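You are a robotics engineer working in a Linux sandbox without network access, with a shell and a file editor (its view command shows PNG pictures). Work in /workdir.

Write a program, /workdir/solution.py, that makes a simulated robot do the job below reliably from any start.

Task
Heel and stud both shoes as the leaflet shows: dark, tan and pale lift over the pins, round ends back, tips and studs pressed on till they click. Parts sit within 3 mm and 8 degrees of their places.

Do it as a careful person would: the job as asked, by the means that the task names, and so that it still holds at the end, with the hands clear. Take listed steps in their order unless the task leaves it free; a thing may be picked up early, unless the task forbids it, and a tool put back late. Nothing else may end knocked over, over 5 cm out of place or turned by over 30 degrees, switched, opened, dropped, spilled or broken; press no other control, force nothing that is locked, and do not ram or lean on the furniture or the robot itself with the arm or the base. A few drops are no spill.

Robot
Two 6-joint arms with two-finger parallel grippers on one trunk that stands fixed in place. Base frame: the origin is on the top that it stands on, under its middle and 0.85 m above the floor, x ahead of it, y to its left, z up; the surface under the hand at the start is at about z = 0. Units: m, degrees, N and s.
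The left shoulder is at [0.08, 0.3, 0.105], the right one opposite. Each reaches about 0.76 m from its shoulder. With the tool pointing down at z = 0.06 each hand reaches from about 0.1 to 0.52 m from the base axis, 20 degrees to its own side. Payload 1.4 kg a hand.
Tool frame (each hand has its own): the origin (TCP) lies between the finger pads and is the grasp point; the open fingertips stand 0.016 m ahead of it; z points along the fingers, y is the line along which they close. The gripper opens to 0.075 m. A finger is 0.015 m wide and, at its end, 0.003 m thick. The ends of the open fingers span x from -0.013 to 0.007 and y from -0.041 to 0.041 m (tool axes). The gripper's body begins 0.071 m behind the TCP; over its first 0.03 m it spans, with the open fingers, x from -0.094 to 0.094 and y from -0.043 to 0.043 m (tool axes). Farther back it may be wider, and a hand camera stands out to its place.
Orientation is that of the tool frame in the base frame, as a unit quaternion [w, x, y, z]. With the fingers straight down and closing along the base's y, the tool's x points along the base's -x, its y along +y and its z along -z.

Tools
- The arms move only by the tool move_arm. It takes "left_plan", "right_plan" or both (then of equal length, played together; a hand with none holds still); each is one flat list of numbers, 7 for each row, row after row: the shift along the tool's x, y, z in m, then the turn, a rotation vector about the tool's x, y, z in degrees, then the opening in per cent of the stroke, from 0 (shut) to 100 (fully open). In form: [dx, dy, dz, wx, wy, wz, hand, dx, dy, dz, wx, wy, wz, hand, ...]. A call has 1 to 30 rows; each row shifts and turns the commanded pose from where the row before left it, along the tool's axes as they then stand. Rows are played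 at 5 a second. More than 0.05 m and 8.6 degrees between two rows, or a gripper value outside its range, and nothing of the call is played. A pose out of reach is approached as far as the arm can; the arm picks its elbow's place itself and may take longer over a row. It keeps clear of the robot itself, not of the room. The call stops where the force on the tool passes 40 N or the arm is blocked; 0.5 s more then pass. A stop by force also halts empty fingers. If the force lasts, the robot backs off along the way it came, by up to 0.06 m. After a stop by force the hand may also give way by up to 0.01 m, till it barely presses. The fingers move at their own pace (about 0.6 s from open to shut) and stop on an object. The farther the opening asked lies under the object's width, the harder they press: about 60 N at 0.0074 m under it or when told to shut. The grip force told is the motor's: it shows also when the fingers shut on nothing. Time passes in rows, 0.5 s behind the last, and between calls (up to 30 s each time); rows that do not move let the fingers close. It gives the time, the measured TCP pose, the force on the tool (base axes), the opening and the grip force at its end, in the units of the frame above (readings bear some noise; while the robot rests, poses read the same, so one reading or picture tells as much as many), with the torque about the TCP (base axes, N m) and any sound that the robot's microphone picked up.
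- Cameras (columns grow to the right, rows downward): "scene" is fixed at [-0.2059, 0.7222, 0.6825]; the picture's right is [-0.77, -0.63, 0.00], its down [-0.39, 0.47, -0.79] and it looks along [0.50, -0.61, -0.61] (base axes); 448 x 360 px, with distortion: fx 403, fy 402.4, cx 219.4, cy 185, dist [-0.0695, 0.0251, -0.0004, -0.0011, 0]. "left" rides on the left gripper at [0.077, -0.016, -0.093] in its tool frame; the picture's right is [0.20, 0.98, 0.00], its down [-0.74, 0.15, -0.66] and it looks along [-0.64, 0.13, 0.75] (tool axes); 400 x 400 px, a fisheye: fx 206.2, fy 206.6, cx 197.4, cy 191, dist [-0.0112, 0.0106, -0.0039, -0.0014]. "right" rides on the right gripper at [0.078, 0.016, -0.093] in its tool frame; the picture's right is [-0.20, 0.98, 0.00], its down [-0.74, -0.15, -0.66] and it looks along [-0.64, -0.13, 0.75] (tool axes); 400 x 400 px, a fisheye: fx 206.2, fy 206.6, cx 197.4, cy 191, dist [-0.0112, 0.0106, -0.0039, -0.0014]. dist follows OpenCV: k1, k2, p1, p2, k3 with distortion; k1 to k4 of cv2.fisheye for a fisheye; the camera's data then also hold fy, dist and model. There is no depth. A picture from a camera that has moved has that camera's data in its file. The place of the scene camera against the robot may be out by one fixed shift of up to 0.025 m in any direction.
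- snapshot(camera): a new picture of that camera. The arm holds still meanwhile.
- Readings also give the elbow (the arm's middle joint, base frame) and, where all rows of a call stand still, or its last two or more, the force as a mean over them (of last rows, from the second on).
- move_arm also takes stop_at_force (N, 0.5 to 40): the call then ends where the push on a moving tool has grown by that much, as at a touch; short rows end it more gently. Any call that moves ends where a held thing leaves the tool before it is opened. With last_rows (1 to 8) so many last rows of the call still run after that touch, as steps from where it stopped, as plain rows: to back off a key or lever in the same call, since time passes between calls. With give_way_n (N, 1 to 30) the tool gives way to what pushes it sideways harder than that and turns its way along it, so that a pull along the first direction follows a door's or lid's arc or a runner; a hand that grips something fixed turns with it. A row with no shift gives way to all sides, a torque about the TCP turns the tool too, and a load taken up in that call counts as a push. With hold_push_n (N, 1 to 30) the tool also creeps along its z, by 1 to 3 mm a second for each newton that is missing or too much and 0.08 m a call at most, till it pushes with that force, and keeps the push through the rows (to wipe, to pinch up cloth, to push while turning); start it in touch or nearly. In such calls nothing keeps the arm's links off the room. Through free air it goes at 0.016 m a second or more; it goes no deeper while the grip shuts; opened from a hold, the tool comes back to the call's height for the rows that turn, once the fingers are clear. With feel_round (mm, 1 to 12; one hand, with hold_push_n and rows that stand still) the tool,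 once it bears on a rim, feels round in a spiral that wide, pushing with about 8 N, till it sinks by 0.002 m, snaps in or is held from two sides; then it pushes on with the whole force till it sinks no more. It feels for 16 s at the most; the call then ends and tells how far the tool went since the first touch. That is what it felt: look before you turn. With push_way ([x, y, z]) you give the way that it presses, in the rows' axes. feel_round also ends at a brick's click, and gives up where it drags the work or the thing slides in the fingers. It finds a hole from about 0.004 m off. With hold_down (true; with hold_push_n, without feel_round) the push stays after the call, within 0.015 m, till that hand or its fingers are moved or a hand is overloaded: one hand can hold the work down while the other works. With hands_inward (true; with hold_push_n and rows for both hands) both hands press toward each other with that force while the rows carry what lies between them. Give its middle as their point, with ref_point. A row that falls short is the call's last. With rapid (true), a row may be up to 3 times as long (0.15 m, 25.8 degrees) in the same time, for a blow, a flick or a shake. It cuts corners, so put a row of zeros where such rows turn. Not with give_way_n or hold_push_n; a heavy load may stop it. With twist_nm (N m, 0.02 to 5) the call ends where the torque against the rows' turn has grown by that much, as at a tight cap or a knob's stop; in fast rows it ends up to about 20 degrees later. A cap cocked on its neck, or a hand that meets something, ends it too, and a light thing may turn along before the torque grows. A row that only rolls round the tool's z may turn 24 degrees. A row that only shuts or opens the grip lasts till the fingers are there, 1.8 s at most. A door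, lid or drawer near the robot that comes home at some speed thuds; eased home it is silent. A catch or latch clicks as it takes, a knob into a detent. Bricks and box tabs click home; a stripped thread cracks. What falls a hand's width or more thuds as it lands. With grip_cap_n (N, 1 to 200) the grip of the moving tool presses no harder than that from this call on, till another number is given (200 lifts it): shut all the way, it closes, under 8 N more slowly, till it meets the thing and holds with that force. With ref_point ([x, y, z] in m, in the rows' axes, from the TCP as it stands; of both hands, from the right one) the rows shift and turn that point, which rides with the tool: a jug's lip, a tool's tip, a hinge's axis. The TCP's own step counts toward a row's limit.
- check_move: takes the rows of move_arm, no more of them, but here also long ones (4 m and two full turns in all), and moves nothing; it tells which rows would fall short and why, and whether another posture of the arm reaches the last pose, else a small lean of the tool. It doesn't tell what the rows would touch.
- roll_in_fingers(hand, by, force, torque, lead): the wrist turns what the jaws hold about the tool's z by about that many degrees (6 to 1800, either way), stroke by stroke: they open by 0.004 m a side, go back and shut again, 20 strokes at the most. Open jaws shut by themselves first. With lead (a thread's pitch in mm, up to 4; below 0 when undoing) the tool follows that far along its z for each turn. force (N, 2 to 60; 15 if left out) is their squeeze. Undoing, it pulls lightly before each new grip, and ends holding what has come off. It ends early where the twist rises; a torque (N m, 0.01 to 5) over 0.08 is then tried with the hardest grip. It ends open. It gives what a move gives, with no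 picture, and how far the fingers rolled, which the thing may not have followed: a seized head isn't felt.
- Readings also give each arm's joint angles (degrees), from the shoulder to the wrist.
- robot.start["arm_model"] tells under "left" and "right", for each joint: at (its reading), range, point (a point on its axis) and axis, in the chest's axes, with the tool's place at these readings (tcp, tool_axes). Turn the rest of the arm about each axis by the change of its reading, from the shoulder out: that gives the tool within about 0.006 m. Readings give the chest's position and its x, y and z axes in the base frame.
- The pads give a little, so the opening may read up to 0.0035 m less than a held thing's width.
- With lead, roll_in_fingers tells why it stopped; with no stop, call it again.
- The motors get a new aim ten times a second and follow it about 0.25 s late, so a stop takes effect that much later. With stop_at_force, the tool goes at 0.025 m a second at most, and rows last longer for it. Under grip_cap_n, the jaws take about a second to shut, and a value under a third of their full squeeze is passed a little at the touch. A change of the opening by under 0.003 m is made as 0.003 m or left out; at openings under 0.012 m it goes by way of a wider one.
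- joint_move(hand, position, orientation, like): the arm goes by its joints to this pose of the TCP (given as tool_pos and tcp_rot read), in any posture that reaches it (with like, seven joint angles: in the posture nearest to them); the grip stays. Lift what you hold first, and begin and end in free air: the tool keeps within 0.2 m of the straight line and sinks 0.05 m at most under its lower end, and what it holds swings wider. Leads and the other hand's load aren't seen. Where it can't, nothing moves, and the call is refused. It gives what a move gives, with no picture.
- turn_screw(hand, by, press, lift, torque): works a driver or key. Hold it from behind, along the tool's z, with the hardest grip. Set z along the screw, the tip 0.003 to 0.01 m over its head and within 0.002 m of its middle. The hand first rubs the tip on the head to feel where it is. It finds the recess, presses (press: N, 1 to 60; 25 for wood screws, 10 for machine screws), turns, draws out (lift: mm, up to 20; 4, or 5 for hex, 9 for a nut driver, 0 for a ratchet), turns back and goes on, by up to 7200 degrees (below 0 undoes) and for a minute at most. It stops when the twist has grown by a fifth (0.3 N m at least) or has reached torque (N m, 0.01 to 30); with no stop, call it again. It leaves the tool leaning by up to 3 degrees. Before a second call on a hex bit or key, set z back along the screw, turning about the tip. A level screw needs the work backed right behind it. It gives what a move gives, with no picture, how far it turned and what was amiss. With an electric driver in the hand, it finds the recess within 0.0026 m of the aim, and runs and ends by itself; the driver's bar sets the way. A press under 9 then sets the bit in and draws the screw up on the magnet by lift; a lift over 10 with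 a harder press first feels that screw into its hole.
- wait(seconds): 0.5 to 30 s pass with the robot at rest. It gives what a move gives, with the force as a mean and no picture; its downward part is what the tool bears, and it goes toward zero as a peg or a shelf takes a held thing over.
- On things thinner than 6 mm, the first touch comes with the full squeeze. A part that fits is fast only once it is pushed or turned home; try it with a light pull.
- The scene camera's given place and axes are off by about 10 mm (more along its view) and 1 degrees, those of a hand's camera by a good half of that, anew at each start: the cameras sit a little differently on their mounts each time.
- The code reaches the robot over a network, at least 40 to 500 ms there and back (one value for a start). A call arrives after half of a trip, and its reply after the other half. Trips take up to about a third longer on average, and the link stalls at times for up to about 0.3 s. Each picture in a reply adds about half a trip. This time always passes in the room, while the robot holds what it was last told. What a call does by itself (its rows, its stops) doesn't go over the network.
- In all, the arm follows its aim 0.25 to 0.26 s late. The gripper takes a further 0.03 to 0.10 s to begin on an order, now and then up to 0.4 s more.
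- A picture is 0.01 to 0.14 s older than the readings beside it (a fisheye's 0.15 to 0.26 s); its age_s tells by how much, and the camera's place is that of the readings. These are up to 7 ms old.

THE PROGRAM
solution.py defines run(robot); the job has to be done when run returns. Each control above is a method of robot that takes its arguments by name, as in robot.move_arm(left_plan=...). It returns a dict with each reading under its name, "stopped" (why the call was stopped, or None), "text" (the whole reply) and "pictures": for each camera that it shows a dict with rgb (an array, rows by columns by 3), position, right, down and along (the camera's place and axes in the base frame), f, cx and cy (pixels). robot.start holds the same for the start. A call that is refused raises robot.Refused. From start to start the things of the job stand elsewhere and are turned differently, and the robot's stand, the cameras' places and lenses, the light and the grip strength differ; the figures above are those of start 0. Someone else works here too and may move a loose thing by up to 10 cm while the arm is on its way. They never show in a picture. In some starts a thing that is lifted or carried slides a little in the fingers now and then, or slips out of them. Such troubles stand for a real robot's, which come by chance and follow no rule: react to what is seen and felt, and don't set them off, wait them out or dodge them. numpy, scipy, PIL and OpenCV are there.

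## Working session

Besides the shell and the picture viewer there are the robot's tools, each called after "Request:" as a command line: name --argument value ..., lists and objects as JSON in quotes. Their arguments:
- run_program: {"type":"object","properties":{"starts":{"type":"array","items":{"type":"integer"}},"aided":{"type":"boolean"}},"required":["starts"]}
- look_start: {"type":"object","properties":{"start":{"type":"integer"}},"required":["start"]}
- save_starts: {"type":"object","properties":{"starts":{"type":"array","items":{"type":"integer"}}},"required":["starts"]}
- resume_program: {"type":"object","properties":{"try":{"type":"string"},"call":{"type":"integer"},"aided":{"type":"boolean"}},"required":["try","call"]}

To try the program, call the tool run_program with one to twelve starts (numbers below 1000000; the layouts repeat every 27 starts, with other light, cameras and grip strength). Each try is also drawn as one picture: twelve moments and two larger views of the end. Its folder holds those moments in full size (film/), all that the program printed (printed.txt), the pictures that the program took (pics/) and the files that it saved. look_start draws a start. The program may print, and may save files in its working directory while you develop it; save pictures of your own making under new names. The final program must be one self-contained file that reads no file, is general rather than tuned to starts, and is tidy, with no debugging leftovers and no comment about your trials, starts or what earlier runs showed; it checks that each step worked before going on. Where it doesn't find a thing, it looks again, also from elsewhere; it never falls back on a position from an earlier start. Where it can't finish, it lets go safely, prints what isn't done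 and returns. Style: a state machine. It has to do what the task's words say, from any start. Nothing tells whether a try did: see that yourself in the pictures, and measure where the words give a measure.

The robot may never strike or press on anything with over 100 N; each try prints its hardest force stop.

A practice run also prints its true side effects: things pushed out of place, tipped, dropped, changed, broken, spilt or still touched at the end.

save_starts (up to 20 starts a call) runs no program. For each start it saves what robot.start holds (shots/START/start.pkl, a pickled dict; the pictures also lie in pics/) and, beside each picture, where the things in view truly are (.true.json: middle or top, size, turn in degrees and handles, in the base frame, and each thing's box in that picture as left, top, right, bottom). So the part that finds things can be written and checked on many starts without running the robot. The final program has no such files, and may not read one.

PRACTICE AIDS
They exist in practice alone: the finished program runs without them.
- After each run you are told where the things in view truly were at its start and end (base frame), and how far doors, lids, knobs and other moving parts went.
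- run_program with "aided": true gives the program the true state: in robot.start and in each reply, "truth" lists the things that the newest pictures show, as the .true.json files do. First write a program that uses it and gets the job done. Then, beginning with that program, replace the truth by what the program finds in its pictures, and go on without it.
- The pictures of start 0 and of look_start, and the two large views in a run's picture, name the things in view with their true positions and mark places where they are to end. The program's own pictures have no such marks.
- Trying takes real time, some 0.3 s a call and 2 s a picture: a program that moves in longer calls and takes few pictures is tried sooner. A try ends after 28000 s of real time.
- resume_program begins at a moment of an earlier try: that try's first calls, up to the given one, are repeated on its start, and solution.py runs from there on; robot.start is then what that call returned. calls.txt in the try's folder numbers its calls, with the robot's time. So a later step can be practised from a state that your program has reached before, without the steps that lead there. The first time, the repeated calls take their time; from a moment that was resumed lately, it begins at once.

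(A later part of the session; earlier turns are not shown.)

```bash
cd /workdir && cat src/e_align.py src/f_belief.py src/g_find.py
```

```text
# ---------------------------------------------------------------------------- fitting a shape to a picture

def marks(view, shape, Z, free):
    """Edge points of a shape at pose Z (camera frame), with their pixels and outward picture normals."""
    points, tangents, outward = shape.edges(inv(Z)[:3, 3])
    points = apply(Z, points)
    px = view.project(points)
    along = unit(view.project(points + 0.1 * tangents @ Z[:3, :3].T) - px)
    normals = along[:, ::-1] * [1, -1]
    normals *= np.sign(((view.project(points + 0.1 * unit(outward) @ Z[:3, :3].T) - px) * normals).sum(1))[:, None]
    seen = view.within(px, free)
    return points[seen], px[seen], normals[seen]


def pixel_motion(view, points, origin):
    """How the pixels of points move with each of the six motions of their body (n, 2, 6)."""
    px = view.project(points)
    shift = np.stack([(view.project(points + 0.05 * axis) - px) / 0.05 for axis in np.eye(3)], -1)
    return np.concatenate([shift, np.cross((points - origin)[:, None], shift) * RAD], -1)


def edge_score(view, shape, px, normals, width):
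    """Mean strength of the edges at these pixels, for any number of leading axes."""
    inner, outer = (view.sample(px + side * width * normals, how=cv2.INTER_LINEAR) for side in (-1, 1))
    return np.clip(shape.contrast(inner, outer, inner, outer) / view.light, 0, 0.25).mean(-1)


class Sighting:
    """A shape fitted to a picture, from a guess Z of its pose in the camera's frame with a covariance.

    Z is then the fitted pose, `information` and `pull` are what the picture alone says about it,
    and `share` is the part of the expected marks that were found.
    """
    EDGE_NOISE = 0.45
    NUISANCE = np.array([0.3, 0.15, 0.15])

    def __init__(self, view, shape, Z, covariance, free=None):
        self.view, self.shape, self.Z = view, shape, Z
        self.free = view.free if free is None else free
        self.share = self.count = self.holes = self.surprise = 0
        points, px, normals = marks(view, shape, Z, self.free)
        d, reach = self.shift(points, px, normals, covariance) if len(points) >= 6 else (np.zeros(6), 4)
        prior = np.zeros((9, 9))
        prior[:6, :6], prior[6:, 6:] = np.linalg.inv(covariance), np.diag(self.NUISANCE ** -2.0)
        state = np.r_[d, 0, 0, 0]
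        for reach in [*np.geomspace(reach, 2, 2 + int(reach / 2)), 2]:
            self.Z = moved(Z, state[:6])
            J, offsets, noise, expected = self.match(np.round(2 * reach) / 2)
            if len(J) < 5:
                return
            step = np.r_[np.zeros(6), state[6:]]
            for _ in range(3):
                weights = 1 / noise ** 2 / (1 + ((offsets - J @ step) / (noise + 0.3 * (reach - 2)) / 1.5) ** 2)
                H, g = J.T @ (J * weights[:, None]), J.T @ (weights * offsets)
                step = np.linalg.solve(H + prior, g - prior[:, :6] @ state[:6])
            state = np.r_[state[:6] + step[:6], step[6:]]
        blend = H[:6, 6:] @ np.linalg.inv(H[6:, 6:] + prior[6:, 6:])
        self.information = H[:6, :6] - blend @ H[6:, :6]
        self.pull = g[:6] - blend @ g[6:] - self.information @ step[:6]
        self.Z = moved(Z, state[:6])
        self.covariance = np.linalg.inv(self.information + prior[:6, :6])
        self.surprise = np.sqrt(state[:6] @ prior[:6, :6] @ state[:6])
        close = np.abs(offsets - J @ step) < 1.7 * noise
        self.count, self.share = close.sum(), close.sum() / expected
        self.holes = close[len(J) - 2 * self.holes:].reshape(-1, 2).all(1).sum()

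    def shift(self, points, px, normals, covariance):
        """First motion, from the picture shift that suits the edges best, and the reach left to search."""
        motion = pixel_motion(self.view, points, self.Z[:3, 3])
        common = motion.mean(0)
        spread = common @ covariance @ common.T + np.eye(2)
        span = min(3 * np.sqrt(np.linalg.eigvalsh(spread)[-1]), 60)
        pace = max(1.0, span / 12)
        ticks = np.arange(-int(span / pace), int(span / pace) + 1) * pace
        shifts = np.stack(np.meshgrid(ticks, ticks), -1).reshape(-1, 2)
        few = slice(None, None, len(px) // 60 + 1)
        score = edge_score(self.view, self.shape, px[few] + shifts[:, None], normals[few], max(1.5, pace))
        score *= 1 - 0.02 * ((shifts @ np.linalg.inv(spread)) * shifts).sum(1)
        gain = covariance @ common.T @ np.linalg.inv(spread)
        across = np.einsum('ni,nij->nj', normals, motion)
        left = ((across @ (covariance - gain @ common @ covariance)) * across).sum(1)
        return gain @ shifts[score.argmax()], np.clip(2 * np.sqrt(left.mean()) + pace, 3, 10)

    def match(self, reach):
        """Rows of the linear fit for the marks found within reach, and how many were expected."""
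        view, Z = self.view, self.Z
        points, px, normals = marks(view, self.shape, Z, self.free)
        offsets, strength = view.edges(px, normals, reach, self.shape.contrast)
        found, expected = strength > 0, len(points)
        crowding = np.clip(2.5 / np.median(length(np.diff(px, axis=0))), 1, 4) if len(px) > 1 else 1
        noise = self.EDGE_NOISE * np.sqrt(crowding * (1 + (0.08 / strength[found]) ** 2))
        points, normals, offsets, swell = points[found], normals[found], offsets[found], np.ones(found.sum())
        self.holes = 0
        for rim in self.shape.holes(inv(Z)[:3, 3]):
            rim = apply(Z, rim)
            offset = view.spot(view.project(rim), reach, self.free)
            if offset is not None:
                blur = 0.2 + self.shape.HOLE_NOISE * view.focal[0] / length(rim[0])
                points, normals = np.vstack([points, rim.mean(0), rim.mean(0)]), np.vstack([normals, np.eye(2)])
                offsets, noise, swell = np.r_[offsets, offset], np.r_[noise, blur, blur], np.r_[swell, 0, 0]
                expected, self.holes = expected + 2, self.holes + 1
        J = np.einsum('ni,nij->nj', normals, pixel_motion(view, points, Z[:3, 3]))
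        return np.c_[J, swell, normals], offsets, noise, expected


# ---------------------------------------------------------------------------- calibration

class Belief:
    """Kalman filter for one arm: how it differs from its readings, and where the jack and one part are."""
    OFFSET, SAG, SLACK, PLAY, DRIFT, STAND, MOUNT, JACK, PART = (slice(6 * i, 6 * i + 6) for i in range(9))
    MEAN = np.r_[np.zeros(6), 0, 0.04, 0.18, 0.15, 0.09, 0, 0, 0, 0, 0.16, 0.3, 0,
                 -0.165, -0.025, 0, -0.02, -0.07, -0.055, np.zeros(10), -0.8, np.zeros(19)]
    WANDER = np.array([0.07, 0.07, 0.07, 0.15, 0.15, 0.12])
    SPREAD = np.r_[0.6, 0.7, 0.7, 3, 1, 3, 0.001, 0.08, 0.1, 0.2, 0.2, 0.001, 0.001, 0.02, 0.02, 0.15, 0.15, 0.001,
                   0.05, 0.03, 0.03, 0.04, 0.05, 0.05, WANDER, 12, 6, 6, 0.3, 0.6, 0.01, 4, 4, 6, 0.5, 0.5, 0.5,
                   np.ones(12)]

    def __init__(self, chain):
        self.chain = chain
        self.x, self.P = self.MEAN.copy(), np.diag(self.SPREAD ** 2)
        self.anchors = {self.JACK.start: pose(), self.PART.start: pose()}

    def factors(self, q, way):
        """What each joint's offset, sag, slack, play and drift are multiplied by in this posture."""
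        weight = self.chain.weight(q)
        return np.array([np.ones(6), weight, np.tanh(weight / 0.15), way, np.ones(6)])

    def bias(self, q, way):
        return (self.factors(q, way) * self.x[:30].reshape(5, 6)).sum(0)

    def stand(self):
        return moved(pose(), self.x[self.STAND])

    def mount(self):
        return self.chain.camera @ moved(pose(), self.x[self.MOUNT])

    def tool(self, q, way):
        return self.stand() @ self.chain.fk(q + self.bias(q, way))

    def joints(self, T, way=np.zeros(6)):
        """The readings at which the tool truly is at T, or None."""
        true = self.chain.ik(inv(self.stand()) @ T)
        return None if true is None else true - self.bias(true - self.x[self.OFFSET], way)

    def thing(self, slot):
        return moved(self.anchors[slot.start], self.x[slot])

    def place(self, slot, T, spread):
        """Start afresh with the jack or a part at T."""
        self.anchors[slot.start], self.x[slot] = T, 0
        self.P[slot], self.P[:, slot] = 0, 0
        self.loosen(slot, spread)

    def loosen(self, slot, spread):
        self.P[slot, slot] += np.diag(np.square(spread))

    def wander(self, travel):
        """Let the part of the joints' error that the model lacks fade with their travel."""
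        keep = np.exp(-(length(travel) / 40 + np.abs(travel) / 10))
        self.x[self.DRIFT] *= keep
        self.P[self.DRIFT] *= keep[:, None]
        self.P[:, self.DRIFT] *= keep
        self.loosen(self.DRIFT, self.WANDER * np.sqrt(1 - keep ** 2))

    def predict(self, slot, q, way):
        """Pose in the camera's frame of the thing in a slot (None: of the tool), and its Jacobian."""
        stand, mount = self.stand(), self.mount()
        tool, points, axes = self.chain.links(q + self.bias(q, way))
        tool, points, axes = stand @ tool, apply(stand, points), axes @ stand[:3, :3].T
        camera = tool @ mount
        thing = tool if slot is None else self.thing(slot)

        def swing(axes, points):
            return np.vstack([np.cross(axes, thing[:3, 3] - points).T * RAD, axes.T])

        def free_motion(T):
            return np.hstack([np.vstack([T[:3, :3], np.zeros((3, 3))]), swing(T[:3, :3].T, T[:3, 3])])

        H = np.zeros((6, len(self.x)))
        H[:, self.MOUNT] = -free_motion(camera)
        if slot is not None:
            H[:, :30] = -np.tile(swing(axes, points), 5) * self.factors(q, way).ravel()
            H[:, self.STAND] = -free_motion(stand)
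            H[:, slot] = np.eye(6)
        return inv(camera) @ thing, np.kron(np.eye(2), camera[:3, :3].T) @ H

    def expect(self, slot, q, way):
        Z, H = self.predict(slot, q, way)
        return Z, H @ self.P @ H.T + np.diag([0.1, 0.1, 0.1, 0.05, 0.05, 0.05]) ** 2

    def learn(self, slot, q, way, sighting):
        start, information = self.x.copy(), sighting.information
        for _ in range(3):
            Z, H = self.predict(slot, q, way)
            gain = self.P @ H.T @ np.linalg.inv(np.eye(6) + information @ H @ self.P @ H.T)
            gap = difference(Z, sighting.Z) + H @ (start - self.x)
            self.x = start + gain @ (sighting.pull - information @ gap)
        self.P = self.P - gain @ information @ H @ self.P
        self.P = (self.P + self.P.T) / 2
        if slot is not None:
            self.anchors[slot.start], self.x[slot] = self.thing(slot), 0


# ---------------------------------------------------------------------------- finding things in a picture

def in_camera(view, T, spread):
    """A pose in the room and its spread there, as a pose and a covariance in the camera's frame."""
    turn = np.kron(np.eye(2), view.pose[:3, :3])
    return inv(view.pose) @ T, turn.T @ np.diag(np.square(spread)) @ turn


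def placings(view, shape, poses, shifts, width):
    """The poses, each shifted to where the shape's edges show best, the best first."""
    scored = []
    for T in poses:
        points, _, normals = marks(view, shape, inv(view.pose) @ T, view.free)
        if len(points) >= 8:
            few = slice(None, None, len(points) // 50 + 1)
            px = view.project(points[few] + (shifts @ view.pose[:3, :3])[:, None])
            score = edge_score(view, shape, px, normals[few], width)
            scored.append((score.max(), shifted(T, shifts[score.argmax()])))
    return [T for _, T in sorted(scored, key=lambda pair: -pair[0])]


def square(half, pace):
    ticks = np.arange(-half, half + 1, pace)
    return level_grid(ticks, ticks, 0).reshape(-1, 3)


def heel_kinds(view, T):
    """The kinds of lift or tip that the top face of a part at T looks like."""
    face = np.vstack([f * TIP.rim for f in (0.85, 0.7)] + [np.outer(np.arange(-15, 16, 3), Y)]) + 5 * UP
    colours, seen = view.at(apply(T, face))
    if seen.mean() < 0.5:
        return []
    red, green, blue = typical = np.median(colours[seen], 0)
    if np.percentile(length(colours[seen] - typical), 85) > 0.12 * length(typical) + 0.13 * view.light:
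        return []
    if red > 2.15 * blue:
        return [TAN]
    if green > 0.62 * view.light:
        return [PALE] * int(red > 1.25 * blue)
    return [DARK] * int(red > 1.14 * green) + [TIP] * int(0.85 * green < red < 1.3 * green)


def bores_show(view, shape, T):
    for bore in shape.bores:
        middle = bore.mean(0)
        inside, seen = view.at(apply(T, np.vstack([middle, middle + 1.7 * CIRCLE])))
        around = view.at(apply(T, middle + 8 * CIRCLE))[0]
        if seen.all() and inside.sum(1).min() > 0.87 * np.percentile(around.sum(1), 15):
            return False
    return True


class TopView:
    """The table around a camera as seen from above, at the height of the parts, one cell to the mm."""

    def __init__(self, view):
        self.view = view
        eye, ticks = view.pose[:3, 3], np.arange(-270, 271)
        self.points = level_grid(eye[0] + ticks, eye[1] + ticks, 14)
        self.colour, self.seen = view.at(self.points)
        self.seen &= unit(eye - self.points)[..., 2] > 0.45

    def heels(self):
        """Shapes and poses of the lifts and tips, from their pairs of holes or as dark patches."""
        view, grey = self.view, self.colour.mean(2)
        hollow = 1 - grey / np.maximum(morph(grey, cv2.MORPH_CLOSE, 13), 1)
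        holes = peaks(hollow * (depth_in(self.seen) > 7), 0.17, 8)
        guesses = [((holes[a] + holes[b]) / 2, bearing(holes[a] - holes[b]) + np.array([0, 180]))
                   for a, b in sorted(cKDTree(holes).query_pairs(26.5)) if length(holes[a] - holes[b]) > 19.5]
        dark = depth_in(morph(self.seen & (self.colour[..., 2] < 0.5 * view.light), cv2.MORPH_CLOSE, 9))
        guesses += [(cell, np.arange(0, 360, 15)) for cell in peaks(dark, 16, 30) if dark[tuple(cell)] < 40]
        found = []
        for cell, yaws in guesses:
            centre = self.points[0, 0] + [*cell, -5]
            if all(length(centre - T[:3, 3]) > 25 for _, T in found):
                fits = [fit for shape in heel_kinds(view, pose(0.8 * np.eye(3), centre + UP))
                        for fit in self.heel_fits(shape, centre, yaws)]
                if fits:
                    fit = max(fits, key=lambda fit: fit.count * (2 - 1 / fit.share))
                    found.append((fit.shape, view.pose @ fit.Z))
        return found

    def heel_fits(self, shape, centre, yaws):
        view, tried = self.view, []
        for T in placings(view, shape, [pose(rot(UP * yaw), centre) for yaw in yaws], square(6, 2), 1.5):
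            if all(angle(T[:3, 0], other) > 50 for other in tried):
                tried.append(T[:3, 0])
                fit = Sighting(view, shape, *in_camera(view, T, [4, 4, 6, 5, 5, 7]))
                T = view.pose @ fit.Z
                if (fit.share > 0.75 and fit.count > 28 and -6 < T[2, 3] < 26 and shape in heel_kinds(view, T)
                        and bores_show(view, shape, T)):
                    yield fit

    def studs(self):
        """Outlines of the black patches that have a stud's size and stand out from the ground."""
        light = self.view.light
        neutral = self.colour[..., 1] - self.colour[..., 0] < 0.06 * light
        black = np.clip((0.55 - tint(self.colour) / light) / 0.15, 0, 1) * neutral * self.seen
        black = morph(black.astype(np.float32), cv2.MORPH_CLOSE, 7)
        found = []
        for cell in peaks(cv2.GaussianBlur(black, (0, 0), 3.5) - cv2.GaussianBlur(black, (0, 0), 10), 0.27, 12):
            point = self.points[tuple(cell)]
            colours, seen = self.view.at(point + 18 * CIRCLE)
            if seen.sum() >= 9 and (seen & (tint(colours) > 0.7 * light)).sum() >= 5:
                outline = Outline(self.view, self.view.pose, point)
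                if outline.round and all(length(outline.centre - other.centre) > 10 for other in found):
                    found.append(outline)
        return found


class Outline:
    """A stud's silhouette in one picture, and how well it suits each way that the stem may point.

    The picture is laid, in mm, on a plane that faces the camera and goes through the guessed centre.
    """
    RISE = np.linspace(-1, 1, 900)
    AXES = compass(137.508 * np.arange(900)) * np.sqrt(1 - RISE ** 2)[:, None] + np.outer(RISE, UP)
    SPOKES = compass(np.arange(0, 360, 10))[:, :2]
    FACE = level_grid(np.arange(-9, 10), np.arange(-9, 10), 0).reshape(-1, 3)[:, :2]

    def __init__(self, view, camera, centre, reach=3, free=None):
        self.view, self.camera = view, camera
        self.free = view.free if free is None else free
        self.face(centre)
        shifts = square(reach, 1)[:, :2]
        rings = [np.nan_to_num(np.clip(self.shade(shifts[:, None] + r * self.SPOKES), 0.35, 0.7), nan=0.5).mean(1)
                 for r in (3, 6, 13)]
        self.face(centre + shifts[(2 * rings[2] - rings[1] - rings[0] - 0.002 * length(shifts)).argmax()] @ self.plane)
        rim = self.rim()
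        self.agreed = 0
        if len(rim) >= 10:
            self.fit(rim)
        self.round = self.agreed >= 19 and self.agreed > 0.68 * len(rim)

    def face(self, centre):
        self.centre, self.eye = centre, self.camera[:3, 3]
        self.toward = unit(self.eye - centre)
        across = unit(np.cross(self.camera[:3, 1], self.toward))
        self.plane = np.array([across, np.cross(self.toward, across)])

    def shade(self, places):
        """Tint at places of the plane as a share of the light; not a number where the view is blocked."""
        px = self.view.project(apply(inv(self.camera), self.centre + places @ self.plane))
        return np.where(self.view.within(px, self.free), tint(self.view.sample(px)) / self.view.light, np.nan)

    def rim(self):
        radii = np.arange(0.5, 15, 0.25)
        shade = self.shade(self.SPOKES[:, None] * radii[:, None])
        step = np.nan_to_num((shade[:, 11:] - shade[:, 5:-6]) * (shade[:, :-11] < 0.55))
        radii = radii[8:-3]
        peak = (step >= np.roll(step, 1, 1)) & (step >= np.roll(step, -1, 1))
        i, k = np.arange(len(step)), np.clip((np.minimum(step, 0.35) * (radii + 4) * peak).argmax(1), 1, len(radii) - 2)
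        a, b, c = step[i, k - 1], step[i, k], step[i, k + 1]
        found = (b > 0.08) & (a > 0) & (c > 0) & peak[i, k]
        return (self.SPOKES * (radii[k] + 0.125 * (a - c) / np.minimum(a - 2 * b + c, -1e-6))[:, None])[found]

    def fit(self, rim):
        lean = self.AXES @ self.plane.T
        along = np.abs(lean @ self.SPOKES.T)
        support = 8.4 * np.sqrt(np.maximum(1 - along ** 2, 0)) + 3.9 * along + 0.35

        def beyond(points):
            return (points - state[:, None, :2]) @ self.SPOKES.T - support[:, None]

        state = np.zeros((len(self.AXES), 3))
        for scale in (2.0, 1.0, 0.5, 0.4):
            excess = beyond(rim)
            J = np.dstack([self.SPOKES[excess.argmax(2)], np.ones(excess.shape[:2])])
            error = excess.max(2) - state[:, 2:]
            weighted = (J / (1 + (error[..., None] / scale) ** 2)).transpose(0, 2, 1)
            prior = np.diag([0.01, 0.01, 2])
            state += np.linalg.solve(weighted @ J + prior, weighted @ error[..., None] - prior @ state[..., None])[..., 0]
        error = beyond(rim).max(2) - state[:, 2:]
        self.agreed, self.swell = (np.abs(error) < 0.5).sum(1).max(), state[:, 2]
        self.centres = self.centre + state[:, :2] @ self.plane
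        shade = self.shade(self.FACE)
        inside = (beyond(self.FACE).max(2) < -1.3) & np.isfinite(shade)
        bright = np.nan_to_num(np.clip((shade - np.nanpercentile(shade, 35) - 0.17) / 0.15, 0, 1))
        places = self.FACE - state[:, None, :2]
        height = np.clip((places @ lean[..., None])[..., 0] / (length(lean)[:, None] ** 2 + 1e-6), 4.5, 11.5)
        stem = np.clip(3.3 - length(places - height[..., None] * lean[:, None]), 0, 1) * (self.AXES @ self.toward > 0)[:, None]
        self.cost = (np.log1p(np.minimum((error / 0.35) ** 2, 8)).sum(1) + (self.swell / 0.4) ** 2
                     + (inside * (0.6 * bright * (1 - stem) + 0.2 * stem * (1 - bright))).sum(1))

    @classmethod
    def weights(cls, cost):
        """Weights of the axes around the best one, and the cost's lead over the axes far from it."""
        near = cls.AXES @ cls.AXES[cost.argmin()] > np.cos(28 * RAD)
        weights = np.exp((cost.min() - cost) / 2) * near
        return weights / weights.sum(), cost[~near].min() - cost.min()

    def information(self, weights, noise):
        """The centre that this picture gives for weighted axes, with the inverse of its covariance."""
        centre = weights @ self.centres
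        distance = length(self.eye - centre)
        along = np.outer(self.toward, self.toward)
        centre = centre + self.toward * distance * (weights @ self.swell) / 9.5
        return centre, (np.eye(3) - along) / noise ** 2 + along / (distance ** 2 / 3000) ** 2


def stud_pose(centre, stem):
    """The pose of a stud whose stem points this way."""
    swing = np.cross(-UP, stem)
    return pose(rot(unit(swing + 1e-9 * X) * angle(-UP, stem)), centre)
```

```bash
cd /workdir && cat src/h_arm.py src/i_bench.py
```

```text
# ---------------------------------------------------------------------------- moving an arm

class Stopped(Exception):
    """A move ended before its last row."""


class Arm:
    """One arm with its camera.  The joints are soft, so aims lead the wanted readings by their friction."""
    LAG = np.array([[-0.27, -0.45, -0.68, -0.45, -0.42, -0.28], [0.25, 0.52, 0.5, 0.4, 0.38, 0.28]])
    GIVE = 1 / np.array([64, 64, 64, 8, 8, 8]) / RAD
    ROW_SHIFT, ROW_TURN = 45.0, 8.2

    def __init__(self, robot, side):
        self.robot, self.side = robot, side
        self.chain = Chain(side)
        self.belief = Belief(self.chain)
        self.lag = self.LAG.copy()
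        self.q, self.way = None, np.zeros(6)
        self.grip, self.clicks = Hand.STROKE, 0
        self.read(robot.start)
        self.aim = self.q.copy()

    @property
    def tool(self):
        return self.belief.tool(self.q, self.way)

    @property
    def camera(self):
        return self.tool @ self.belief.mount()

    def read(self, reply):
        w, x, y, z = reply[self.side + '_tcp_rot']
        place = np.asarray(reply[self.side + '_tool_pos']) * 1000
        self.update(self.chain.ik(pose(Rotation.from_quat([x, y, z, w]).as_matrix(), place)))
        self.opening = reply[self.side + '_opening'] * 1000
        self.clicks += 'snap' in str(reply.get('heard'))
        self.clock = reply['clock']

    def update(self, q):
        if self.q is not None:
            travel = np.where(np.abs(q - self.q) > 0.1, q - self.q, 0)
            self.way = np.clip(self.way + travel / 0.17, -1, 1)
            self.belief.wander(travel)
        self.q = q

    def look(self, picture=None):
        view = View(picture or self.robot.snapshot(camera=self.side)['pictures'][self.side])
        self.update(self.chain.ik(view.read @ inv(self.chain.camera)))
        view.pose = self.camera
        for finger in Hand.fingers(self.opening):
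            view.free &= ~view.cover(apply(inv(self.belief.mount()), finger), 2)
        return view

    def plan(self, aims):
        poses = [self.chain.fk(q) for q in aims]
        steps = [inv(before) @ after for before, after in zip(poses, poses[1:])]
        return [float(value) for step in steps
                for value in (*step[:3, 3] / 1000, *rotvec(step[:3, :3]), 100 * self.grip / Hand.STROKE)]

    def play(self, aims, grip=None, **options):
        """Command these joint angles, one a row, and an opening in mm."""
        self.grip = self.grip if grip is None else float(np.clip(grip, 0, Hand.STROKE))
        aims = self.ramp([self.aim, *aims], self.ROW_SHIFT + 4, self.ROW_TURN + 0.3)
        for first in range(0, len(aims), 30):
            plan = self.plan([self.aim, *aims[first:first + 30]])
            reply = self.robot.move_arm(**{self.side + '_plan': plan}, **options)
            self.read(reply)
            self.aim = aims[first:first + 30][-1]
            if reply['stopped']:
                self.aim = self.q.copy()
                raise Stopped(reply['stopped'])

    def ramp(self, corners, shift=ROW_SHIFT, turn=ROW_TURN):
        """Joint angles that lead through the corners in steps no longer than given, without the first."""
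        rows = []
        for a, b in zip(corners, corners[1:]):
            count = 1
            while True:
                poses = [self.chain.fk(q) for q in np.linspace(a, b, count + 1)]
                steps = np.array([difference(T, S) for S, T in zip(poses, poses[1:])])
                excess = max(length(steps[:, :3]).max() / shift, length(steps[:, 3:]).max() / turn)
                if excess <= 1:
                    break
                count = max(count + 1, int(count * excess))
            rows += list(np.linspace(a, b, count + 1)[1:])
        return rows

    def follow(self, path, grip=None):
        """Make the readings follow a path of joint angles, and come to rest at its end."""
        last, way, lead, aims = self.q, self.way, self.aim - self.q, []
        spare = 0.7 * (np.abs(path[-1] - self.q).max() < 2.5)
        lag = np.clip(lead, self.lag - [[spare], [0]], self.lag + [[0], [spare]])
        for q in path:
            turning = np.abs(q - last) > 0.12
            way = np.where(turning, np.sign(q - last), way)
            last = np.where(turning, q, last)
            lead = np.where(turning, np.where(way > 0, lag[1], lag[0]), lead)
            aims.append(last + lead - self.belief.x[Belief.PLAY] * way * (last != self.q))
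        start = self.q
        self.play(aims + aims[-1:], grip)
        for joint in np.flatnonzero((path[-1] - start) * way > 1):
            side = int(way[joint] > 0)
            seen = self.LAG[side, joint] + np.clip(self.aim - self.q - self.LAG[side], -0.5, 0.5)[joint]
            self.lag[side, joint] += 0.2 * (seen - self.lag[side, joint])
        self.way = way

    def line(self, T, pace, start=None):
        """Joint angles along the straight way to the true tool pose T."""
        start = self.tool if start is None else start
        d = difference(T, start)
        count = int(max(length(d[:3]) / pace, length(d[3:]) / 7)) + 1
        path = [self.belief.joints(moved(start, d * (k + 1) / count)) for k in range(count)]
        return [np.clip(q, Chain.LOW + 2, Chain.HIGH - 2) for q in path if q is not None] or [self.q]

    def steer(self, T, pace=12.0, grip=None):
        self.follow(self.line(T, pace), grip)

    def anchor(self):
        """Tie the commanded pose, which drifts from call to call, to the aim again."""
        T = self.chain.fk(self.aim)
        x, y, z, w = Rotation.from_matrix(T[:3, :3]).as_quat()
        try:
            self.read(self.robot.joint_move(hand=self.side, position=(T[:3, 3] / 1000).tolist(),
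                                            orientation=[w, x, y, z]))
        except self.robot.Refused:
            pass

    def allows(self, poses):
        """Whether the robot would let the tool pass through these true poses."""
        path = [self.aim] + [self.belief.joints(T) for T in poses]
        if any(q is None for q in path):
            return False
        plan = self.plan([path[0], *np.linspace(path[0], path[1], 4)[1:], *path[2:]])
        try:
            text = self.robot.check_move(**{self.side + '_plan': plan})['text']
        except self.robot.Refused:
            return True
        return not any(f'row {row}:' in text for row in range(3, 3 + len(poses)))

    def pushing(self, q, at, force):
        """The aim that makes the tool point `at` push with a force while the joints stand at q."""
        return q + self.GIVE * self.chain.torques(q, at, force)

    def rise(self, height, pace=15.0, grip=None):
        self.steer(shifted(self.tool, UP * height), pace, grip)

    def wobble(self, at, down, around, turns=2):
        """Bear down on the tool point `at` while a sideways force goes round."""
        forces = [around * min(1, (k + 1) / 6) * compass(60 * k) - down * UP for k in range(6 * turns)] + [-down * UP]
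        self.play([self.pushing(self.q, at, force) for force in forces])

    def press(self, at, most):
        """Press down on the tool point `at`, harder and harder till a click is heard, and ease off."""
        q, clicks = self.q.copy(), self.clicks
        try:
            for force in np.linspace(most / 2, most, 3):
                self.play(self.ramp([self.aim, self.pushing(q, at, -force * UP)], 15, 4))
                if self.clicks > clicks:
                    break
        except Stopped:
            return
        self.play(self.ramp([self.aim, self.pushing(q, at, -2 * UP)], 25, 6))

    def fingers(self, opening, **options):
        self.play([self.aim], opening, **options)


# ---------------------------------------------------------------------------- what is in an arm's way

class Part:
    """A loose part and what is known about it."""

    def __init__(self, shape, T, outlines=()):
        self.shape, self.T, self.outlines = shape, T, list(outlines)
        self.seen, self.failures = 1, 0

    @property
    def middle(self):
        return apply(self.T, self.shape.middle)

    def distance(self, points):
        if self.shape is STUD:
            return length(points - self.middle) - 11
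        return box_distance(apply(inv(self.T), points), self.shape.low - 5 * UP, self.shape.high + 5 * UP)


class Ground:
    """Map of heights, from colours: bare wood, pale boards, what lies on those, and other things.

    Other things count as low at their rims and as tall farther in; so does what has not been seen.
    """
    PITCH, TOPS = 2, np.array([8, 18, 40, 900])

    def __init__(self, open_corners):
        self.points = level_grid(np.arange(-100, 760, self.PITCH), np.arange(-760, 760, self.PITCH), 8)
        size = self.points.shape[:2]
        self.warmth, self.weight = np.zeros(size), np.zeros(size)
        self.footprints = np.zeros(size, np.uint8)
        self.corners = list(open_corners)
        self.open = self.within(self.corners, 45)
        self.rebuild([])

    def cells(self, points):
        cells = np.round((np.asarray(points)[..., :2] - self.points[0, 0, :2]) / self.PITCH).astype(int)
        return np.clip(cells, 0, np.array(self.points.shape[:2]) - 1)

    def within(self, corners, margin):
        mask = np.zeros(self.points.shape[:2], np.uint8)
        cv2.fillConvexPoly(mask, cv2.convexHull(self.cells(corners)[:, ::-1].astype(np.int32)), 1)
        return self.PITCH * depth_in(mask == 0) <= margin

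    def add(self, view):
        colour, seen = view.at(self.points)
        red, green, blue = np.moveaxis(colour, -1, 0)
        warmth = (red - blue) / (green + 1)
        steepness = unit(view.pose[:3, 3] - self.points)[..., 2]
        plain = seen & (steepness > 0.45) & (green > 0.45 * view.light) & (red > 0.92 * green) & (warmth < 0.8)
        self.weight += plain * steepness ** 10
        self.warmth += plain * steepness ** 10 * warmth

    def board(self, warmth, near):
        """Masks of the pale patches with a sharp rim, and of the rectangle round the largest group of them."""
        values, split = warmth[near], 0.33
        for _ in range(5):
            if (values < split).any() and (values > split).any():
                split = (np.percentile(values[values < split], 30) + np.median(values[values > split])) / 2
        patches = cv2.connectedComponents(morph(near & (warmth < split), cv2.MORPH_OPEN, 5).view(np.uint8))[1]
        pale = np.zeros_like(near)
        for patch in sorted((patches == k + 1 for k in range(patches.max())), key=lambda patch: -patch.sum()):
            rim, level = morph(patch, cv2.MORPH_DILATE, 9) & near & (warmth > split), np.median(warmth[patch])
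            if (patch.sum() > 120 and rim.any() and np.median(warmth[rim]) > level + 0.13
                    and abs(level - np.median(warmth[pale if pale.any() else patch])) < 0.05):
                pale |= patch
        if not pale.any():
            return pale, pale
        groups = cv2.connectedComponents(morph(pale, cv2.MORPH_DILATE, 25).view(np.uint8))[1] * pale
        members = self.points[groups == np.bincount(groups[pale]).argmax(), :2]
        return pale, self.within(cv2.boxPoints(cv2.minAreaRect(members.astype(np.float32))), 0)

    def rebuild(self, parts):
        for part in parts:
            radius = int((part.shape.radius + 6) / self.PITCH)
            cv2.circle(self.footprints, self.cells(part.middle)[::-1].tolist(), radius, 1, -1)
        self.corners += [part.middle[:2] for part in parts if part.seen > 1]
        plain, footprints = self.weight > 0, self.footprints > 0
        warmth = self.warmth / (self.weight + 1e-9)
        pale, board = self.board(warmth, self.within(self.corners, 45) & (self.weight > 0.02))
        level = np.median(warmth[pale]) if pale.any() else 0.15
        cold, wood = plain & (warmth < level + 0.1), morph(plain & (warmth > level + 0.06), cv2.MORPH_OPEN, 5)
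        groups = cv2.connectedComponents(wood.view(np.uint8))[1]
        other = ~(board | wood & np.isin(groups, groups[self.open]))
        tall = (self.PITCH * depth_in(other) > 22) & ~self.open
        other = morph(other & ~footprints, cv2.MORPH_OPEN, 9)
        raised = morph(board & ~cold & ~footprints, cv2.MORPH_OPEN, 7)
        self.fields = self.PITCH * np.array([depth_in(~solid) - depth_in(solid)
                                             for solid in (board, raised, other, tall & ~footprints)])

    def beside(self, points):
        """Level distances of points from the solids of each height."""
        cells = self.cells(points)
        return self.fields[:, cells[..., 0], cells[..., 1]]

    def distance(self, points, floor):
        """Distance of points from the table and from all that is higher than `floor` for each."""
        beside, above = self.beside(points), points[:, 2] - self.TOPS[:, None]
        distance = np.hypot(np.maximum(beside, 0), np.maximum(above, 0)) + np.minimum(np.maximum(beside, above), 0)
        return np.minimum(np.where(self.TOPS[:, None] > floor, distance, 99).min(0), np.where(floor < 0, points[:, 2], 99))


class Bench:
    """The table as one arm knows it, and that arm's ways over it."""

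    def __init__(self, arm, jack):
        self.arm, self.jack = arm, jack
        self.parts, self.to_jack = [], None
        self.ground = Ground([corner[:2] * [1, side] for corner in (arm.chain.base, arm.tool[:3, 3]) for side in (1, -1)])

    def distance(self, points, but=None):
        """Distance of points from the robot's stand, the jack and the parts but one."""
        distances = [column_distance(points, [-30, 0], 40, 900)]
        for side in (1, -1):
            distances += [box_distance(points, [20, 300 * side - 105, -20], [105, 300 * side + 105, 12]),
                          column_distance(points, [60, 300 * side], 45, 150)]
        if self.to_jack is None:
            distances.append(box_distance(points, [60, -180, 0], [480, 220, 150]))
        else:
            distances.append(self.jack.distance(apply(self.to_jack, points)))
        return np.min(distances + [part.distance(points) for part in self.parts if part is not but], 0)

    def gaps(self, q, opening, but=None, load=(), floor=-1):
        """Room left round each ball of the hand and its load.  Fingertips may touch what is under `floor`."""
        chain, belief = self.arm.chain, self.arm.belief
        centres, radii = Hand.balls(opening, chain.sign)
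        centres, radii = np.vstack([centres, *load]), np.r_[radii, np.full(len(load), 4)]
        T, joints, _ = chain.links(q + belief.x[Belief.OFFSET])
        motor = joints[4] + 55 * unit((joints[3] - joints[1]) * [1, 1, 0]) - 10 * UP
        points = apply(belief.stand(), np.vstack([apply(T, centres), joints[3:5], motor]))
        floors = np.r_[np.where(centres[:, 2] > -10, floor, -1), -1, -1, -1]
        gaps = np.minimum(self.distance(points, but), self.ground.distance(points, floors)) - np.r_[radii, 45, 45, 40]
        spans = length((apply(T, [[-44, 0, -80], chain.camera[:3, 3]]) - chain.base)[:, :2])
        return np.r_[gaps, (spans - [143, 90]) / 2]

    def cost(self, T, opening, but=None, floor=-1):
        """How bad a tool pose is: infinite out of reach, large where the hand comes near things."""
        q = self.arm.belief.joints(T)
        margin = self.arm.chain.margin(q)
        if margin < 2.5:
            return np.inf
        lack = np.maximum(-self.gaps(q, opening, but, floor=floor), 0)
        return lack.max() ** 2 + lack.sum() / 4 + 2 * max(7 - margin, 0) + (q[5] / 60) ** 2

    def spots(self, part, room):
        """A few places near a part, well apart, with flat and free ground this far around."""
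        points = self.ground.points[::5, ::5].reshape(-1, 3)
        offset = points - self.arm.chain.base
        points = points[(abs(length(offset[:, :2]) - 275) < 85) & (offset[:, 0] > 90)]
        board, *higher = self.ground.beside(points)
        points[:, 2] = 8 * (board < 0)
        free = np.min([abs(board), *higher, self.distance(points + 8 * UP, part)], 0)
        rank = length(points - part.middle) / 10 + 5 * np.maximum(room - free, 0) - np.minimum(free, 2.5 * room) / 3
        spots = []
        for k in np.argsort(rank)[:400]:
            if len(spots) < 4 and free[k] > room - 8 and all(length(points[k] - other) > 60 for other in spots):
                spots.append(points[k])
        return spots

    def travel(self, T, grip=None, but=None, load=()):
        """Go to T: up, across at the lowest height that is clear, and down."""
        arm = self.arm
        opening = max(arm.opening, grip or 0)
        start, goal = arm.tool, arm.belief.joints(T)
        if arm.chain.margin(goal) < -8:
            raise Stopped('out of reach')
        goal = np.clip(goal, Chain.LOW + 1.5, Chain.HIGH - 1.5)
        best, most = None, -np.inf
        for height in (0, 50, 75, 105, 140, 175, 200, 225, 250):
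            ends = [shifted(S, UP * max(height - S[2, 3], 0)) for S in (start, T)]
            rise = arm.line(ends[0], 30, start) if height > start[2, 3] + 3 else [arm.q]
            fall = arm.line(ends[1], 30, T)[::-1] + [goal] if height > T[2, 3] + 3 else [goal]
            across = arm.ramp([rise[-1], fall[0]])
            probes = np.linspace(rise[-1], fall[0], 2 * len(across) + 1)
            gap = min(self.gaps(q, opening, but, load).min() for q in probes)
            if gap > most + 2:
                best, most = rise + across + fall[1:], gap
            if gap > 10:
                break
        arm.follow(best[:-1] + [goal + 0.3 * (best[-2] - goal), goal], grip)
        arm.anchor()
        if np.abs(arm.q - goal).max() > 6:
            arm.aim = arm.q.copy()
            raise Stopped('fell short')
```

```bash
cd /workdir && cat src/j_work.py
```

```text
# ---------------------------------------------------------------------------- handling the parts

class Work:
    """What an arm does with its parts.  `held` is the pose in the tool's frame of the part in its fingers."""
    EASY, HARD = 12, 400
    REGRIP = 30

    def __init__(self, robot, side, jack):
        self.arm, self.jack = Arm(robot, side), jack
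        self.bench, self.belief = Bench(self.arm, jack), self.arm.belief
        self.part = self.held = None

    def pose(self, p, heading, lean):
        """A tool pose given for the left arm, mirrored for the right one."""
        sign = self.arm.chain.sign
        return tool_pose(np.multiply(p, [1, sign, 1]), heading * sign, lean)

    def on_jack(self, T):
        return self.belief.thing(Belief.JACK) @ T

    def sight(self, slot, shape, view, share, free=None):
        """Fit a shape where it is expected, and learn from the fit if it is a good one."""
        arm = self.arm
        fit = Sighting(view, shape, *self.belief.expect(slot, arm.q, arm.way), free)
        good = fit.share > share and fit.count >= 12 and fit.surprise < 6
        if good:
            self.belief.learn(slot, arm.q, arm.way, fit)
            view.pose = arm.camera
        return good

    def see_jack(self, view):
        free = view.free
        if self.held is not None:
            free = free & ~view.cover(apply(inv(self.belief.mount()) @ self.held, self.part.shape.corners), 4)
        for _ in range(2):
            if self.sight(Belief.JACK, self.jack, view, 0.55, free):
                self.bench.to_jack = inv(self.belief.thing(Belief.JACK))
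                return True
            self.belief.loosen(Belief.JACK, [4, 4, 0, 0, 0, 1])
        return False

    def find_jack(self, view):
        guess = pose(p=[255, 30, 0])
        for T in placings(view, self.jack, [moved(guess, [0, 0, 0, 0, 0, yaw]) for yaw in range(-20, 21, 4)],
                          square(108, 4), 3.0)[:4]:
            self.belief.place(Belief.JACK, T, [15, 15, 0.1, 0.05, 0.05, 4])
            if self.sight(Belief.JACK, self.jack, view, 0.65):
                self.bench.to_jack = inv(self.belief.thing(Belief.JACK))
                return True
        return False

    def take_stock(self, view):
        """Bring the list of loose parts up to date with a picture."""
        bench, eye = self.bench, view.pose[:3, 3]
        missed = list(bench.parts)
        for new in self.detect(TopView(view)):
            if self.jack.hides(apply(bench.to_jack, [new.middle]), apply(bench.to_jack, eye), 20)[0]:
                continue
            apart = [length(np.cross(old.middle - eye, unit(new.middle - eye))) + 99 * (old.shape is not new.shape)
                     for old in missed]
            if min(apart, default=99) < 0.4 * new.shape.radius + 8:
                old = missed.pop(int(np.argmin(apart)))
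                old.seen = min(old.seen + 1, 3)
                self.merge(old, new, view)
            else:
                bench.parts.append(new)
        for part in missed:
            around = part.middle + (part.shape.radius + 8) * CIRCLE
            if view.at(around)[1].all() and unit(eye - part.middle)[2] > 0.7:
                part.seen -= 1
        bench.parts = [part for part in bench.parts if part.seen > 0]

    def grip_cost(self, part, grip):
        T, held = self.grip_pose(part, grip)
        opening, floor = self.opening(part.shape, held), self.bottom(part.shape, part.T) + 6
        cost = self.bench.cost(T, opening, part, floor)
        if cost < np.inf:
            cost += self.bench.cost(shifted(T, 50 * UP), opening, part)
        return cost, held

    def plan(self, part, thorough=True):
        """The grips of a part with what each costs till the part can be fitted, the cheapest first."""
        plans, onward = [], {}
        options = sorted(((cost + extra, grip, held) for grip, extra in self.grips(part)
                          for cost, held in [self.grip_cost(part, grip)] if cost < self.HARD), key=lambda x: x[0])
        direct = min((cost for cost, _, held in options if self.ready(held)), default=np.inf)
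        for cost, grip, held in options:
            if self.ready(held) and (cost == direct or cost < self.REGRIP):
                plans.append((cost, grip))
            elif cost + self.REGRIP < direct:
                key = tuple(np.round(self.grip_key(held)))
                if key not in onward:
                    ways = self.ways_down(part, held) if thorough else [(self.stages(held) * self.REGRIP,)]
                    onward[key] = ways[0][0] if ways else np.inf
                plans.append((cost + self.REGRIP + onward[key], grip))
        return sorted((plan for plan in plans if plan[0] < self.HARD), key=lambda plan: plan[0])

    def ways_down(self, part, held):
        """Cost, tool pose and resulting pose for each way to lay a held part down, the best first."""
        ways, opening = [], self.opening(part.shape, held)
        for spot in self.bench.spots(part, part.shape.radius + 14):
            radial = bearing(spot - self.arm.chain.base)
            for released, settled, grip, extra in self.lay_downs(part.shape, held, spot, radial):
                T = released @ inv(held)
                cost = extra + self.bench.cost(T, opening, part, spot[2] + 6) + length(spot - part.middle) / 40
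                if cost < self.HARD:
                    cost += self.bench.cost(self.grip_pose(Part(part.shape, settled), grip)[0], opening, part, spot[2] + 6)
                    ways.append((cost, T, settled))
        return sorted((way for way in ways if way[0] < self.HARD), key=lambda way: way[0])

    def load(self):
        return [] if self.held is None else apply(self.held, self.part.shape.corners[::6])

    def grips_part(self):
        """Whether the fingers stand as far apart as the held part is wide."""
        return abs(self.arm.opening - self.width(self.part.shape, self.held) + 1) < 5

    @staticmethod
    def width(shape, held):
        return np.ptp(apply(held, shape.corners)[:, 1])

    def opening(self, shape, held):
        return min(self.width(shape, held) + 17, Hand.STROKE)

    @staticmethod
    def bottom(shape, T):
        points = np.vstack([shape.corners, STEM_END]) if shape is STUD else shape.corners
        return apply(T, points)[:, 2].min()

    def servo(self, aim, tolerance, looks):
        """Bring the held part to aim(), a pose in the room, looking after each move.  False if it is not held."""
        for _ in range(looks):
            self.arm.steer(aim() @ inv(self.held), 4)
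            view = self.arm.look()
            if not self.measure(view):
                return False
            self.see_jack(view)
            error = difference(self.arm.tool @ self.held, aim())
            if length(error[:2]) < tolerance and abs(error[2]) < 2.5 and length(error[3:]) < 2.5:
                break
        return True


class HeelWork(Work):
    """The lifts and tips: gripped lengthwise, and slid onto the pins from the left."""
    SQUEEZE = 25

    @staticmethod
    def detect(top):
        return [Part(shape, T) for shape, T in top.heels()]

    @staticmethod
    def merge(old, new, view):
        if length(new.middle - view.pose[:3, 3]) < 280 or length(new.middle - old.middle) > 12:
            old.T = new.T

    def begin_tracking(self, part):
        self.belief.place(Belief.PART, part.T, [4, 4, 4, 3, 3, 4])

    def locate(self, part, view):
        if not self.sight(Belief.PART, part.shape, view, 0.6):
            return False
        part.T = self.belief.thing(Belief.PART)
        return part.shape in (heel_kinds(view, part.T) or HEELS)

    @staticmethod
    def grips(part):
        return [((heading, lean), extra) for heading in (-90, 0, 90, 180) for lean, extra in ((20, 0), (10, 4))]

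    @staticmethod
    def grip_pose(part, grip):
        """The tool's pose for a grip, and the part's pose in the tool's frame."""
        (heading, lean), shape, T = grip, part.shape, part.T
        if angle(T[:3, 2], UP) < 5:
            T = pose(rot(UP * bearing(T[:3, 0])), T[:3, 3])
        pinch = Hand.pinch(lean, 2.4 if shape is TIP else 3.3)
        local = tool_pose(shape.middle if heading % 180 else 6 * X, heading, lean, pinch)
        return T @ local, inv(local)

    @staticmethod
    def ready(held):
        return held[1, 0] > 0.9 and -5 < np.arcsin(-held[0, 2]) / RAD < 32

    @staticmethod
    def grip_key(held):
        return held[1, :2]

    @staticmethod
    def stages(held):
        return 0.3

    @staticmethod
    def lay_downs(shape, held, spot, radial):
        for yaw in radial + 90 + np.arange(-90, 91, 15):
            T = pose(rot(UP * yaw), spot + UP * shape.height / 2 - rot(UP * yaw) @ shape.middle)
            yield T, T, (-90, 20), 0

    def measure(self, view, fresh=False):
        """Find the held part in a picture: first where it was, then as if it had slid."""
        to_camera = inv(self.belief.mount())
        turn = np.kron(np.eye(2), to_camera[:3, :3])
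        fits = []
        for spread in ([0.6, 0.4, 0.6, 0.5, 1.2, 0.5], [4, 1, 4, 2, 8, 2]):
            covariance = turn @ np.diag(np.square(spread)) @ turn.T
            fits.append(Sighting(view, self.part.shape, to_camera @ self.held, covariance))
            if fits[0].share > 0.85 and fits[0].surprise < 4:
                break
        fit = fits[-1] if fits[-1].share > fits[0].share + 0.08 else fits[0]
        if fit.share > 0.5:
            self.held = inv(to_camera) @ fit.Z
        return self.grips_part()

    def hover(self, place, height):
        return shifted(self.on_jack(place), UP * (Jack.PIN_TOP + self.part.shape.height / 2 - place[2, 3] + height))

    def above(self, place):
        """How far the held part is above its place."""
        return (self.arm.tool @ self.held - self.on_jack(place))[2, 3]

    def thread(self, place, miss):
        """Lower the part onto the pins, aiming off by `miss`.  True if it went on."""
        arm, at = self.arm, self.held[:3, 3]
        if not self.servo(lambda: shifted(self.hover(place, 4), miss[0] * Y + miss[1] * X), 0.9, 4):
            return False
        blocked = Jack.PIN_TOP + self.part.shape.height / 2 - place[2, 3]
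        arm.rise(blocked - self.above(place) - (5 if self.part.shape is TIP else 9), 2.5)
        if self.part.shape is TIP or self.above(place) > blocked - 5.5:
            arm.wobble(at, 3.5, 3)
        if self.part.shape is TIP:
            return self.above(place) < blocked - 1.5
        if self.above(place) > blocked - 4.5:
            return False
        arm.rise(-self.above(place) - 3, 6)
        if self.above(place) > 2:
            arm.wobble(at, 6, 2, 1)
        return self.above(place) < 6

    def in_place(self, place, view):
        shape = self.part.shape
        fit = Sighting(view, shape, *in_camera(view, self.on_jack(place), [1.5, 1.5, 2, 2, 2, 3]))
        error = difference(view.pose @ fit.Z, self.on_jack(place))
        return shape in heel_kinds(view, view.pose @ fit.Z) and length(error[:3]) < 4 and length(error[3:]) < 8

    def tap_pose(self, place):
        top = apply(self.on_jack(place), self.part.shape.middle + UP * self.part.shape.height / 2)
        return top, -90, 12


class StudWork(Work):
    """The studs: gripped by the head at a slant, and dragged over the sole till the stem drops into its hole."""
    SQUEEZE, SLANT = 40, 35
    RESTS = np.array([0, 42, 90, 180])
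    LEANS = {0: 35, 42: -7, 90: -15, 180: -30}
    TILTS = np.arccos(-Outline.AXES[:, 2]) / RAD
    ODDNESS = np.minimum(np.abs(TILTS[:, None] - RESTS) / 2 + [0, 2, 2, 2], 5).min(1)

    def detect(self, top):
        parts = [Part(STUD, pose(p=outline.centre), [outline]) for outline in top.studs()]
        for part in parts:
            self.estimate(part)
        return parts

    def merge(self, old, new, view):
        old.outlines += new.outlines
        self.estimate(old)

    def estimate(self, part):
        """Work out a stud's pose from its last outlines."""
        outlines = part.outlines[-5:]
        weights, _ = Outline.weights(self.ODDNESS + sum(outline.cost for outline in outlines))
        last = outlines[-1].camera
        H, g = np.diag([0, 0, 8.0 ** -2]), 14 * UP / 8.0 ** 2
        for outline in outlines:
            travel = difference(outline.camera, last)
            noise = 0.25 + length(travel[:3]) / 150 + length(travel[3:]) / 15
            centre, information = outline.information(weights, noise)
            H, g = H + information, g + information @ centre
        stem = unit(weights @ Outline.AXES)
        tilt = angle(stem, -UP)
        rest = self.RESTS[np.abs(self.RESTS - tilt).argmin()]
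        tilt = rest if abs(rest - tilt) < 10 else tilt
        part.T = stud_pose(np.linalg.solve(H, g), self.tilted(tilt, bearing(stem)))

    @staticmethod
    def tilted(tilt, heading):
        return compass(heading) * np.sin(tilt * RAD) - UP * np.cos(tilt * RAD)

    def begin_tracking(self, part):
        pass

    def locate(self, part, view):
        if not part.outlines or part.outlines[-1].view is not view:
            outline = Outline(view, view.pose, part.middle, 6)
            if outline.agreed < 14:
                return False
            part.outlines.append(outline)
            self.estimate(part)
        return True

    def grips(self, part):
        stem = -part.T[:3, 2]
        tilt = angle(stem, -UP)
        if np.sin(tilt * RAD) < 0.2:
            headings = [(heading, 0) for heading in range(0, 360, 12)]
        else:
            swing = min(8 / np.sin(tilt * RAD) ** 2, 50)
            headings = [(bearing(stem) + side + off * swing, 5 * abs(off)) for side in (0, 180) for off in (-1, 0, 1)]
        leans = {-30, -15, 5, 20, 35} | ({round(self.SLANT - tilt)} if tilt < 62 else set())
        return [((heading, lean), extra) for heading, extra in headings for lean in leans]

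    @staticmethod
    def grip_pose(part, grip):
        """The tool's pose for a grip, and the stud's pose in the tool's frame once the fingers have squared it."""
        heading, lean = grip
        flat = part.T[2, 2] < -0.9
        T = tool_pose(part.middle, heading, lean, Hand.pinch(lean, 2.5 if flat else 3.1))
        held = inv(T) @ part.T
        return T, stud_pose(held[:3, 3], unit(-held[:3, 2] * [1, 0, 1]))

    @staticmethod
    def slant(held):
        """The angle from the fingers to the stem, toward the camera."""
        return np.arctan2(-held[0, 2], -held[2, 2]) / RAD

    def ready(self, held):
        return abs(self.slant(held) - self.SLANT) < 11

    def grip_key(self, held):
        return [self.slant(held) / 10]

    def stages(self, held):
        return 1.3 * (abs(self.slant(held)) > 95) + 0.3

    @staticmethod
    def width(shape, held):
        return 18

    def lay_downs(self, shape, held, spot, radial):
        slant = self.slant(held)
        for tilt, slack, extra in ((0, 4, 5), (42, 16, 0), (90, 24, 1.2 * self.REGRIP), (180, 20, 2.4 * self.REGRIP)):
            for side in (1, -1):
                ideal = wrapped(slant - side * tilt)
                lean = np.clip(ideal, -20, 38)
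                if abs(lean - ideal) > slack or side < 0 and tilt % 180 == 0:
                    continue
                for heading in radial + np.arange(-100, 101, 25):
                    released = tool_pose(spot, heading, lean, held[:3, 3]) @ held
                    released = shifted(released, UP * (spot[2] - self.bottom(shape, released)))
                    next_heading = radial if tilt % 180 == 0 else heading + 90 - 90 * side
                    settled = stud_pose(released[:3, 3], self.tilted(tilt, next_heading + 180))
                    settled = shifted(settled, UP * (spot[2] - self.bottom(shape, settled)))
                    yield released, settled, (next_heading, self.LEANS[tilt]), extra + abs(lean - ideal) / 3

    def measure(self, view):
        """Find the held stud in a picture."""
        outline = Outline(view, self.belief.mount(), self.held[:3, 3], 2)
        if outline.agreed >= 9:
            turned = np.arccos(np.clip(Outline.AXES @ -self.held[:3, 2], -1, 1)) / RAD
            weights, _ = Outline.weights(outline.cost + np.minimum((turned / 5) ** 2, 6) + (Outline.AXES[:, 1] / 0.06) ** 2)
            centre, information = outline.information(weights, 0.3)
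            prior = np.diag([1.2, 0.5, 1.2]) ** 2
            centre = self.held[:3, 3] + np.linalg.solve(information + np.linalg.inv(prior),
                                                        information @ (centre - self.held[:3, 3]))
            self.held = stud_pose(centre, unit((weights @ Outline.AXES) * [1, 0, 1]))
        return self.grips_part()

    def way_in(self, place):
        """A hole's mouth, the level direction from the arm toward it, and the stem's tilt on the way in."""
        hole = apply(self.on_jack(place), -4.7 * UP)
        return hole, unit((hole - self.arm.chain.base) * [1, 1, 0]), min(15, 52 - self.slant(self.held))

    def hover(self, place, height, miss=(0, 0)):
        hole, ahead, tilt = self.way_in(place)
        end = hole + (5 + miss[1]) * ahead + miss[0] * np.cross(UP, ahead) + height * UP
        return tool_pose(end, bearing(ahead), self.slant(self.held) + tilt, apply(self.held, STEM_END)) @ self.held

    def thread(self, place, miss):
        """Drag the tilted stem back over its hole and stand it up.  True if it went in."""
        arm = self.arm
        if not self.servo(lambda: self.hover(place, 4, miss), 1.3, 3):
            return False
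        (hole, ahead, tilt), end = self.way_in(place), apply(self.held, STEM_END)
        side = np.cross(UP, ahead)
        arm.rise(hole[2] - apply(arm.tool, end)[2] - 5, 2)
        T, aims = arm.chain.fk(arm.q), []
        for k in range(13):
            force = -3.5 * UP - 2 * min(1, k / 4) * ahead + 1.5 * np.cos(90 * k * RAD) * side
            aims.append(arm.pushing(arm.chain.ik(shifted(T, -k * ahead)), end, force))
        arm.play(aims)
        T, aims = arm.chain.fk(arm.q), []
        for k in range(14):
            R = rot(side * (tilt - 2) * np.clip((k - 2) / 10, 0, 1)) @ T[:3, :3]
            force = -6 * UP + 2 * (k < 13) * compass(60 * k)
            aims.append(arm.pushing(arm.chain.ik(pose(R, apply(T, end) - R @ end)), end, force))
        arm.play(aims)
        view = arm.look()
        if not self.measure(view):
            return False
        self.see_jack(view)
        offset = apply(arm.tool @ self.held, STEM_END) - self.way_in(place)[0]
        return offset[2] < -2.2 and abs(offset @ side) < 2.5 and abs(offset @ ahead) < 4.5

    def in_place(self, place, view):
        centre = self.on_jack(place)[:3, 3]
        outline = Outline(view, view.pose, centre, 4)
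        if outline.agreed < 12:
            return False
        weights, _ = Outline.weights(outline.cost + (self.TILTS / 6) ** 2)
        return length(np.cross(weights @ outline.centres - centre, outline.toward)) < 3

    def tap_pose(self, place):
        top = apply(self.on_jack(place), 4.5 * UP)
        return top, bearing(top - self.arm.chain.base), 33
```

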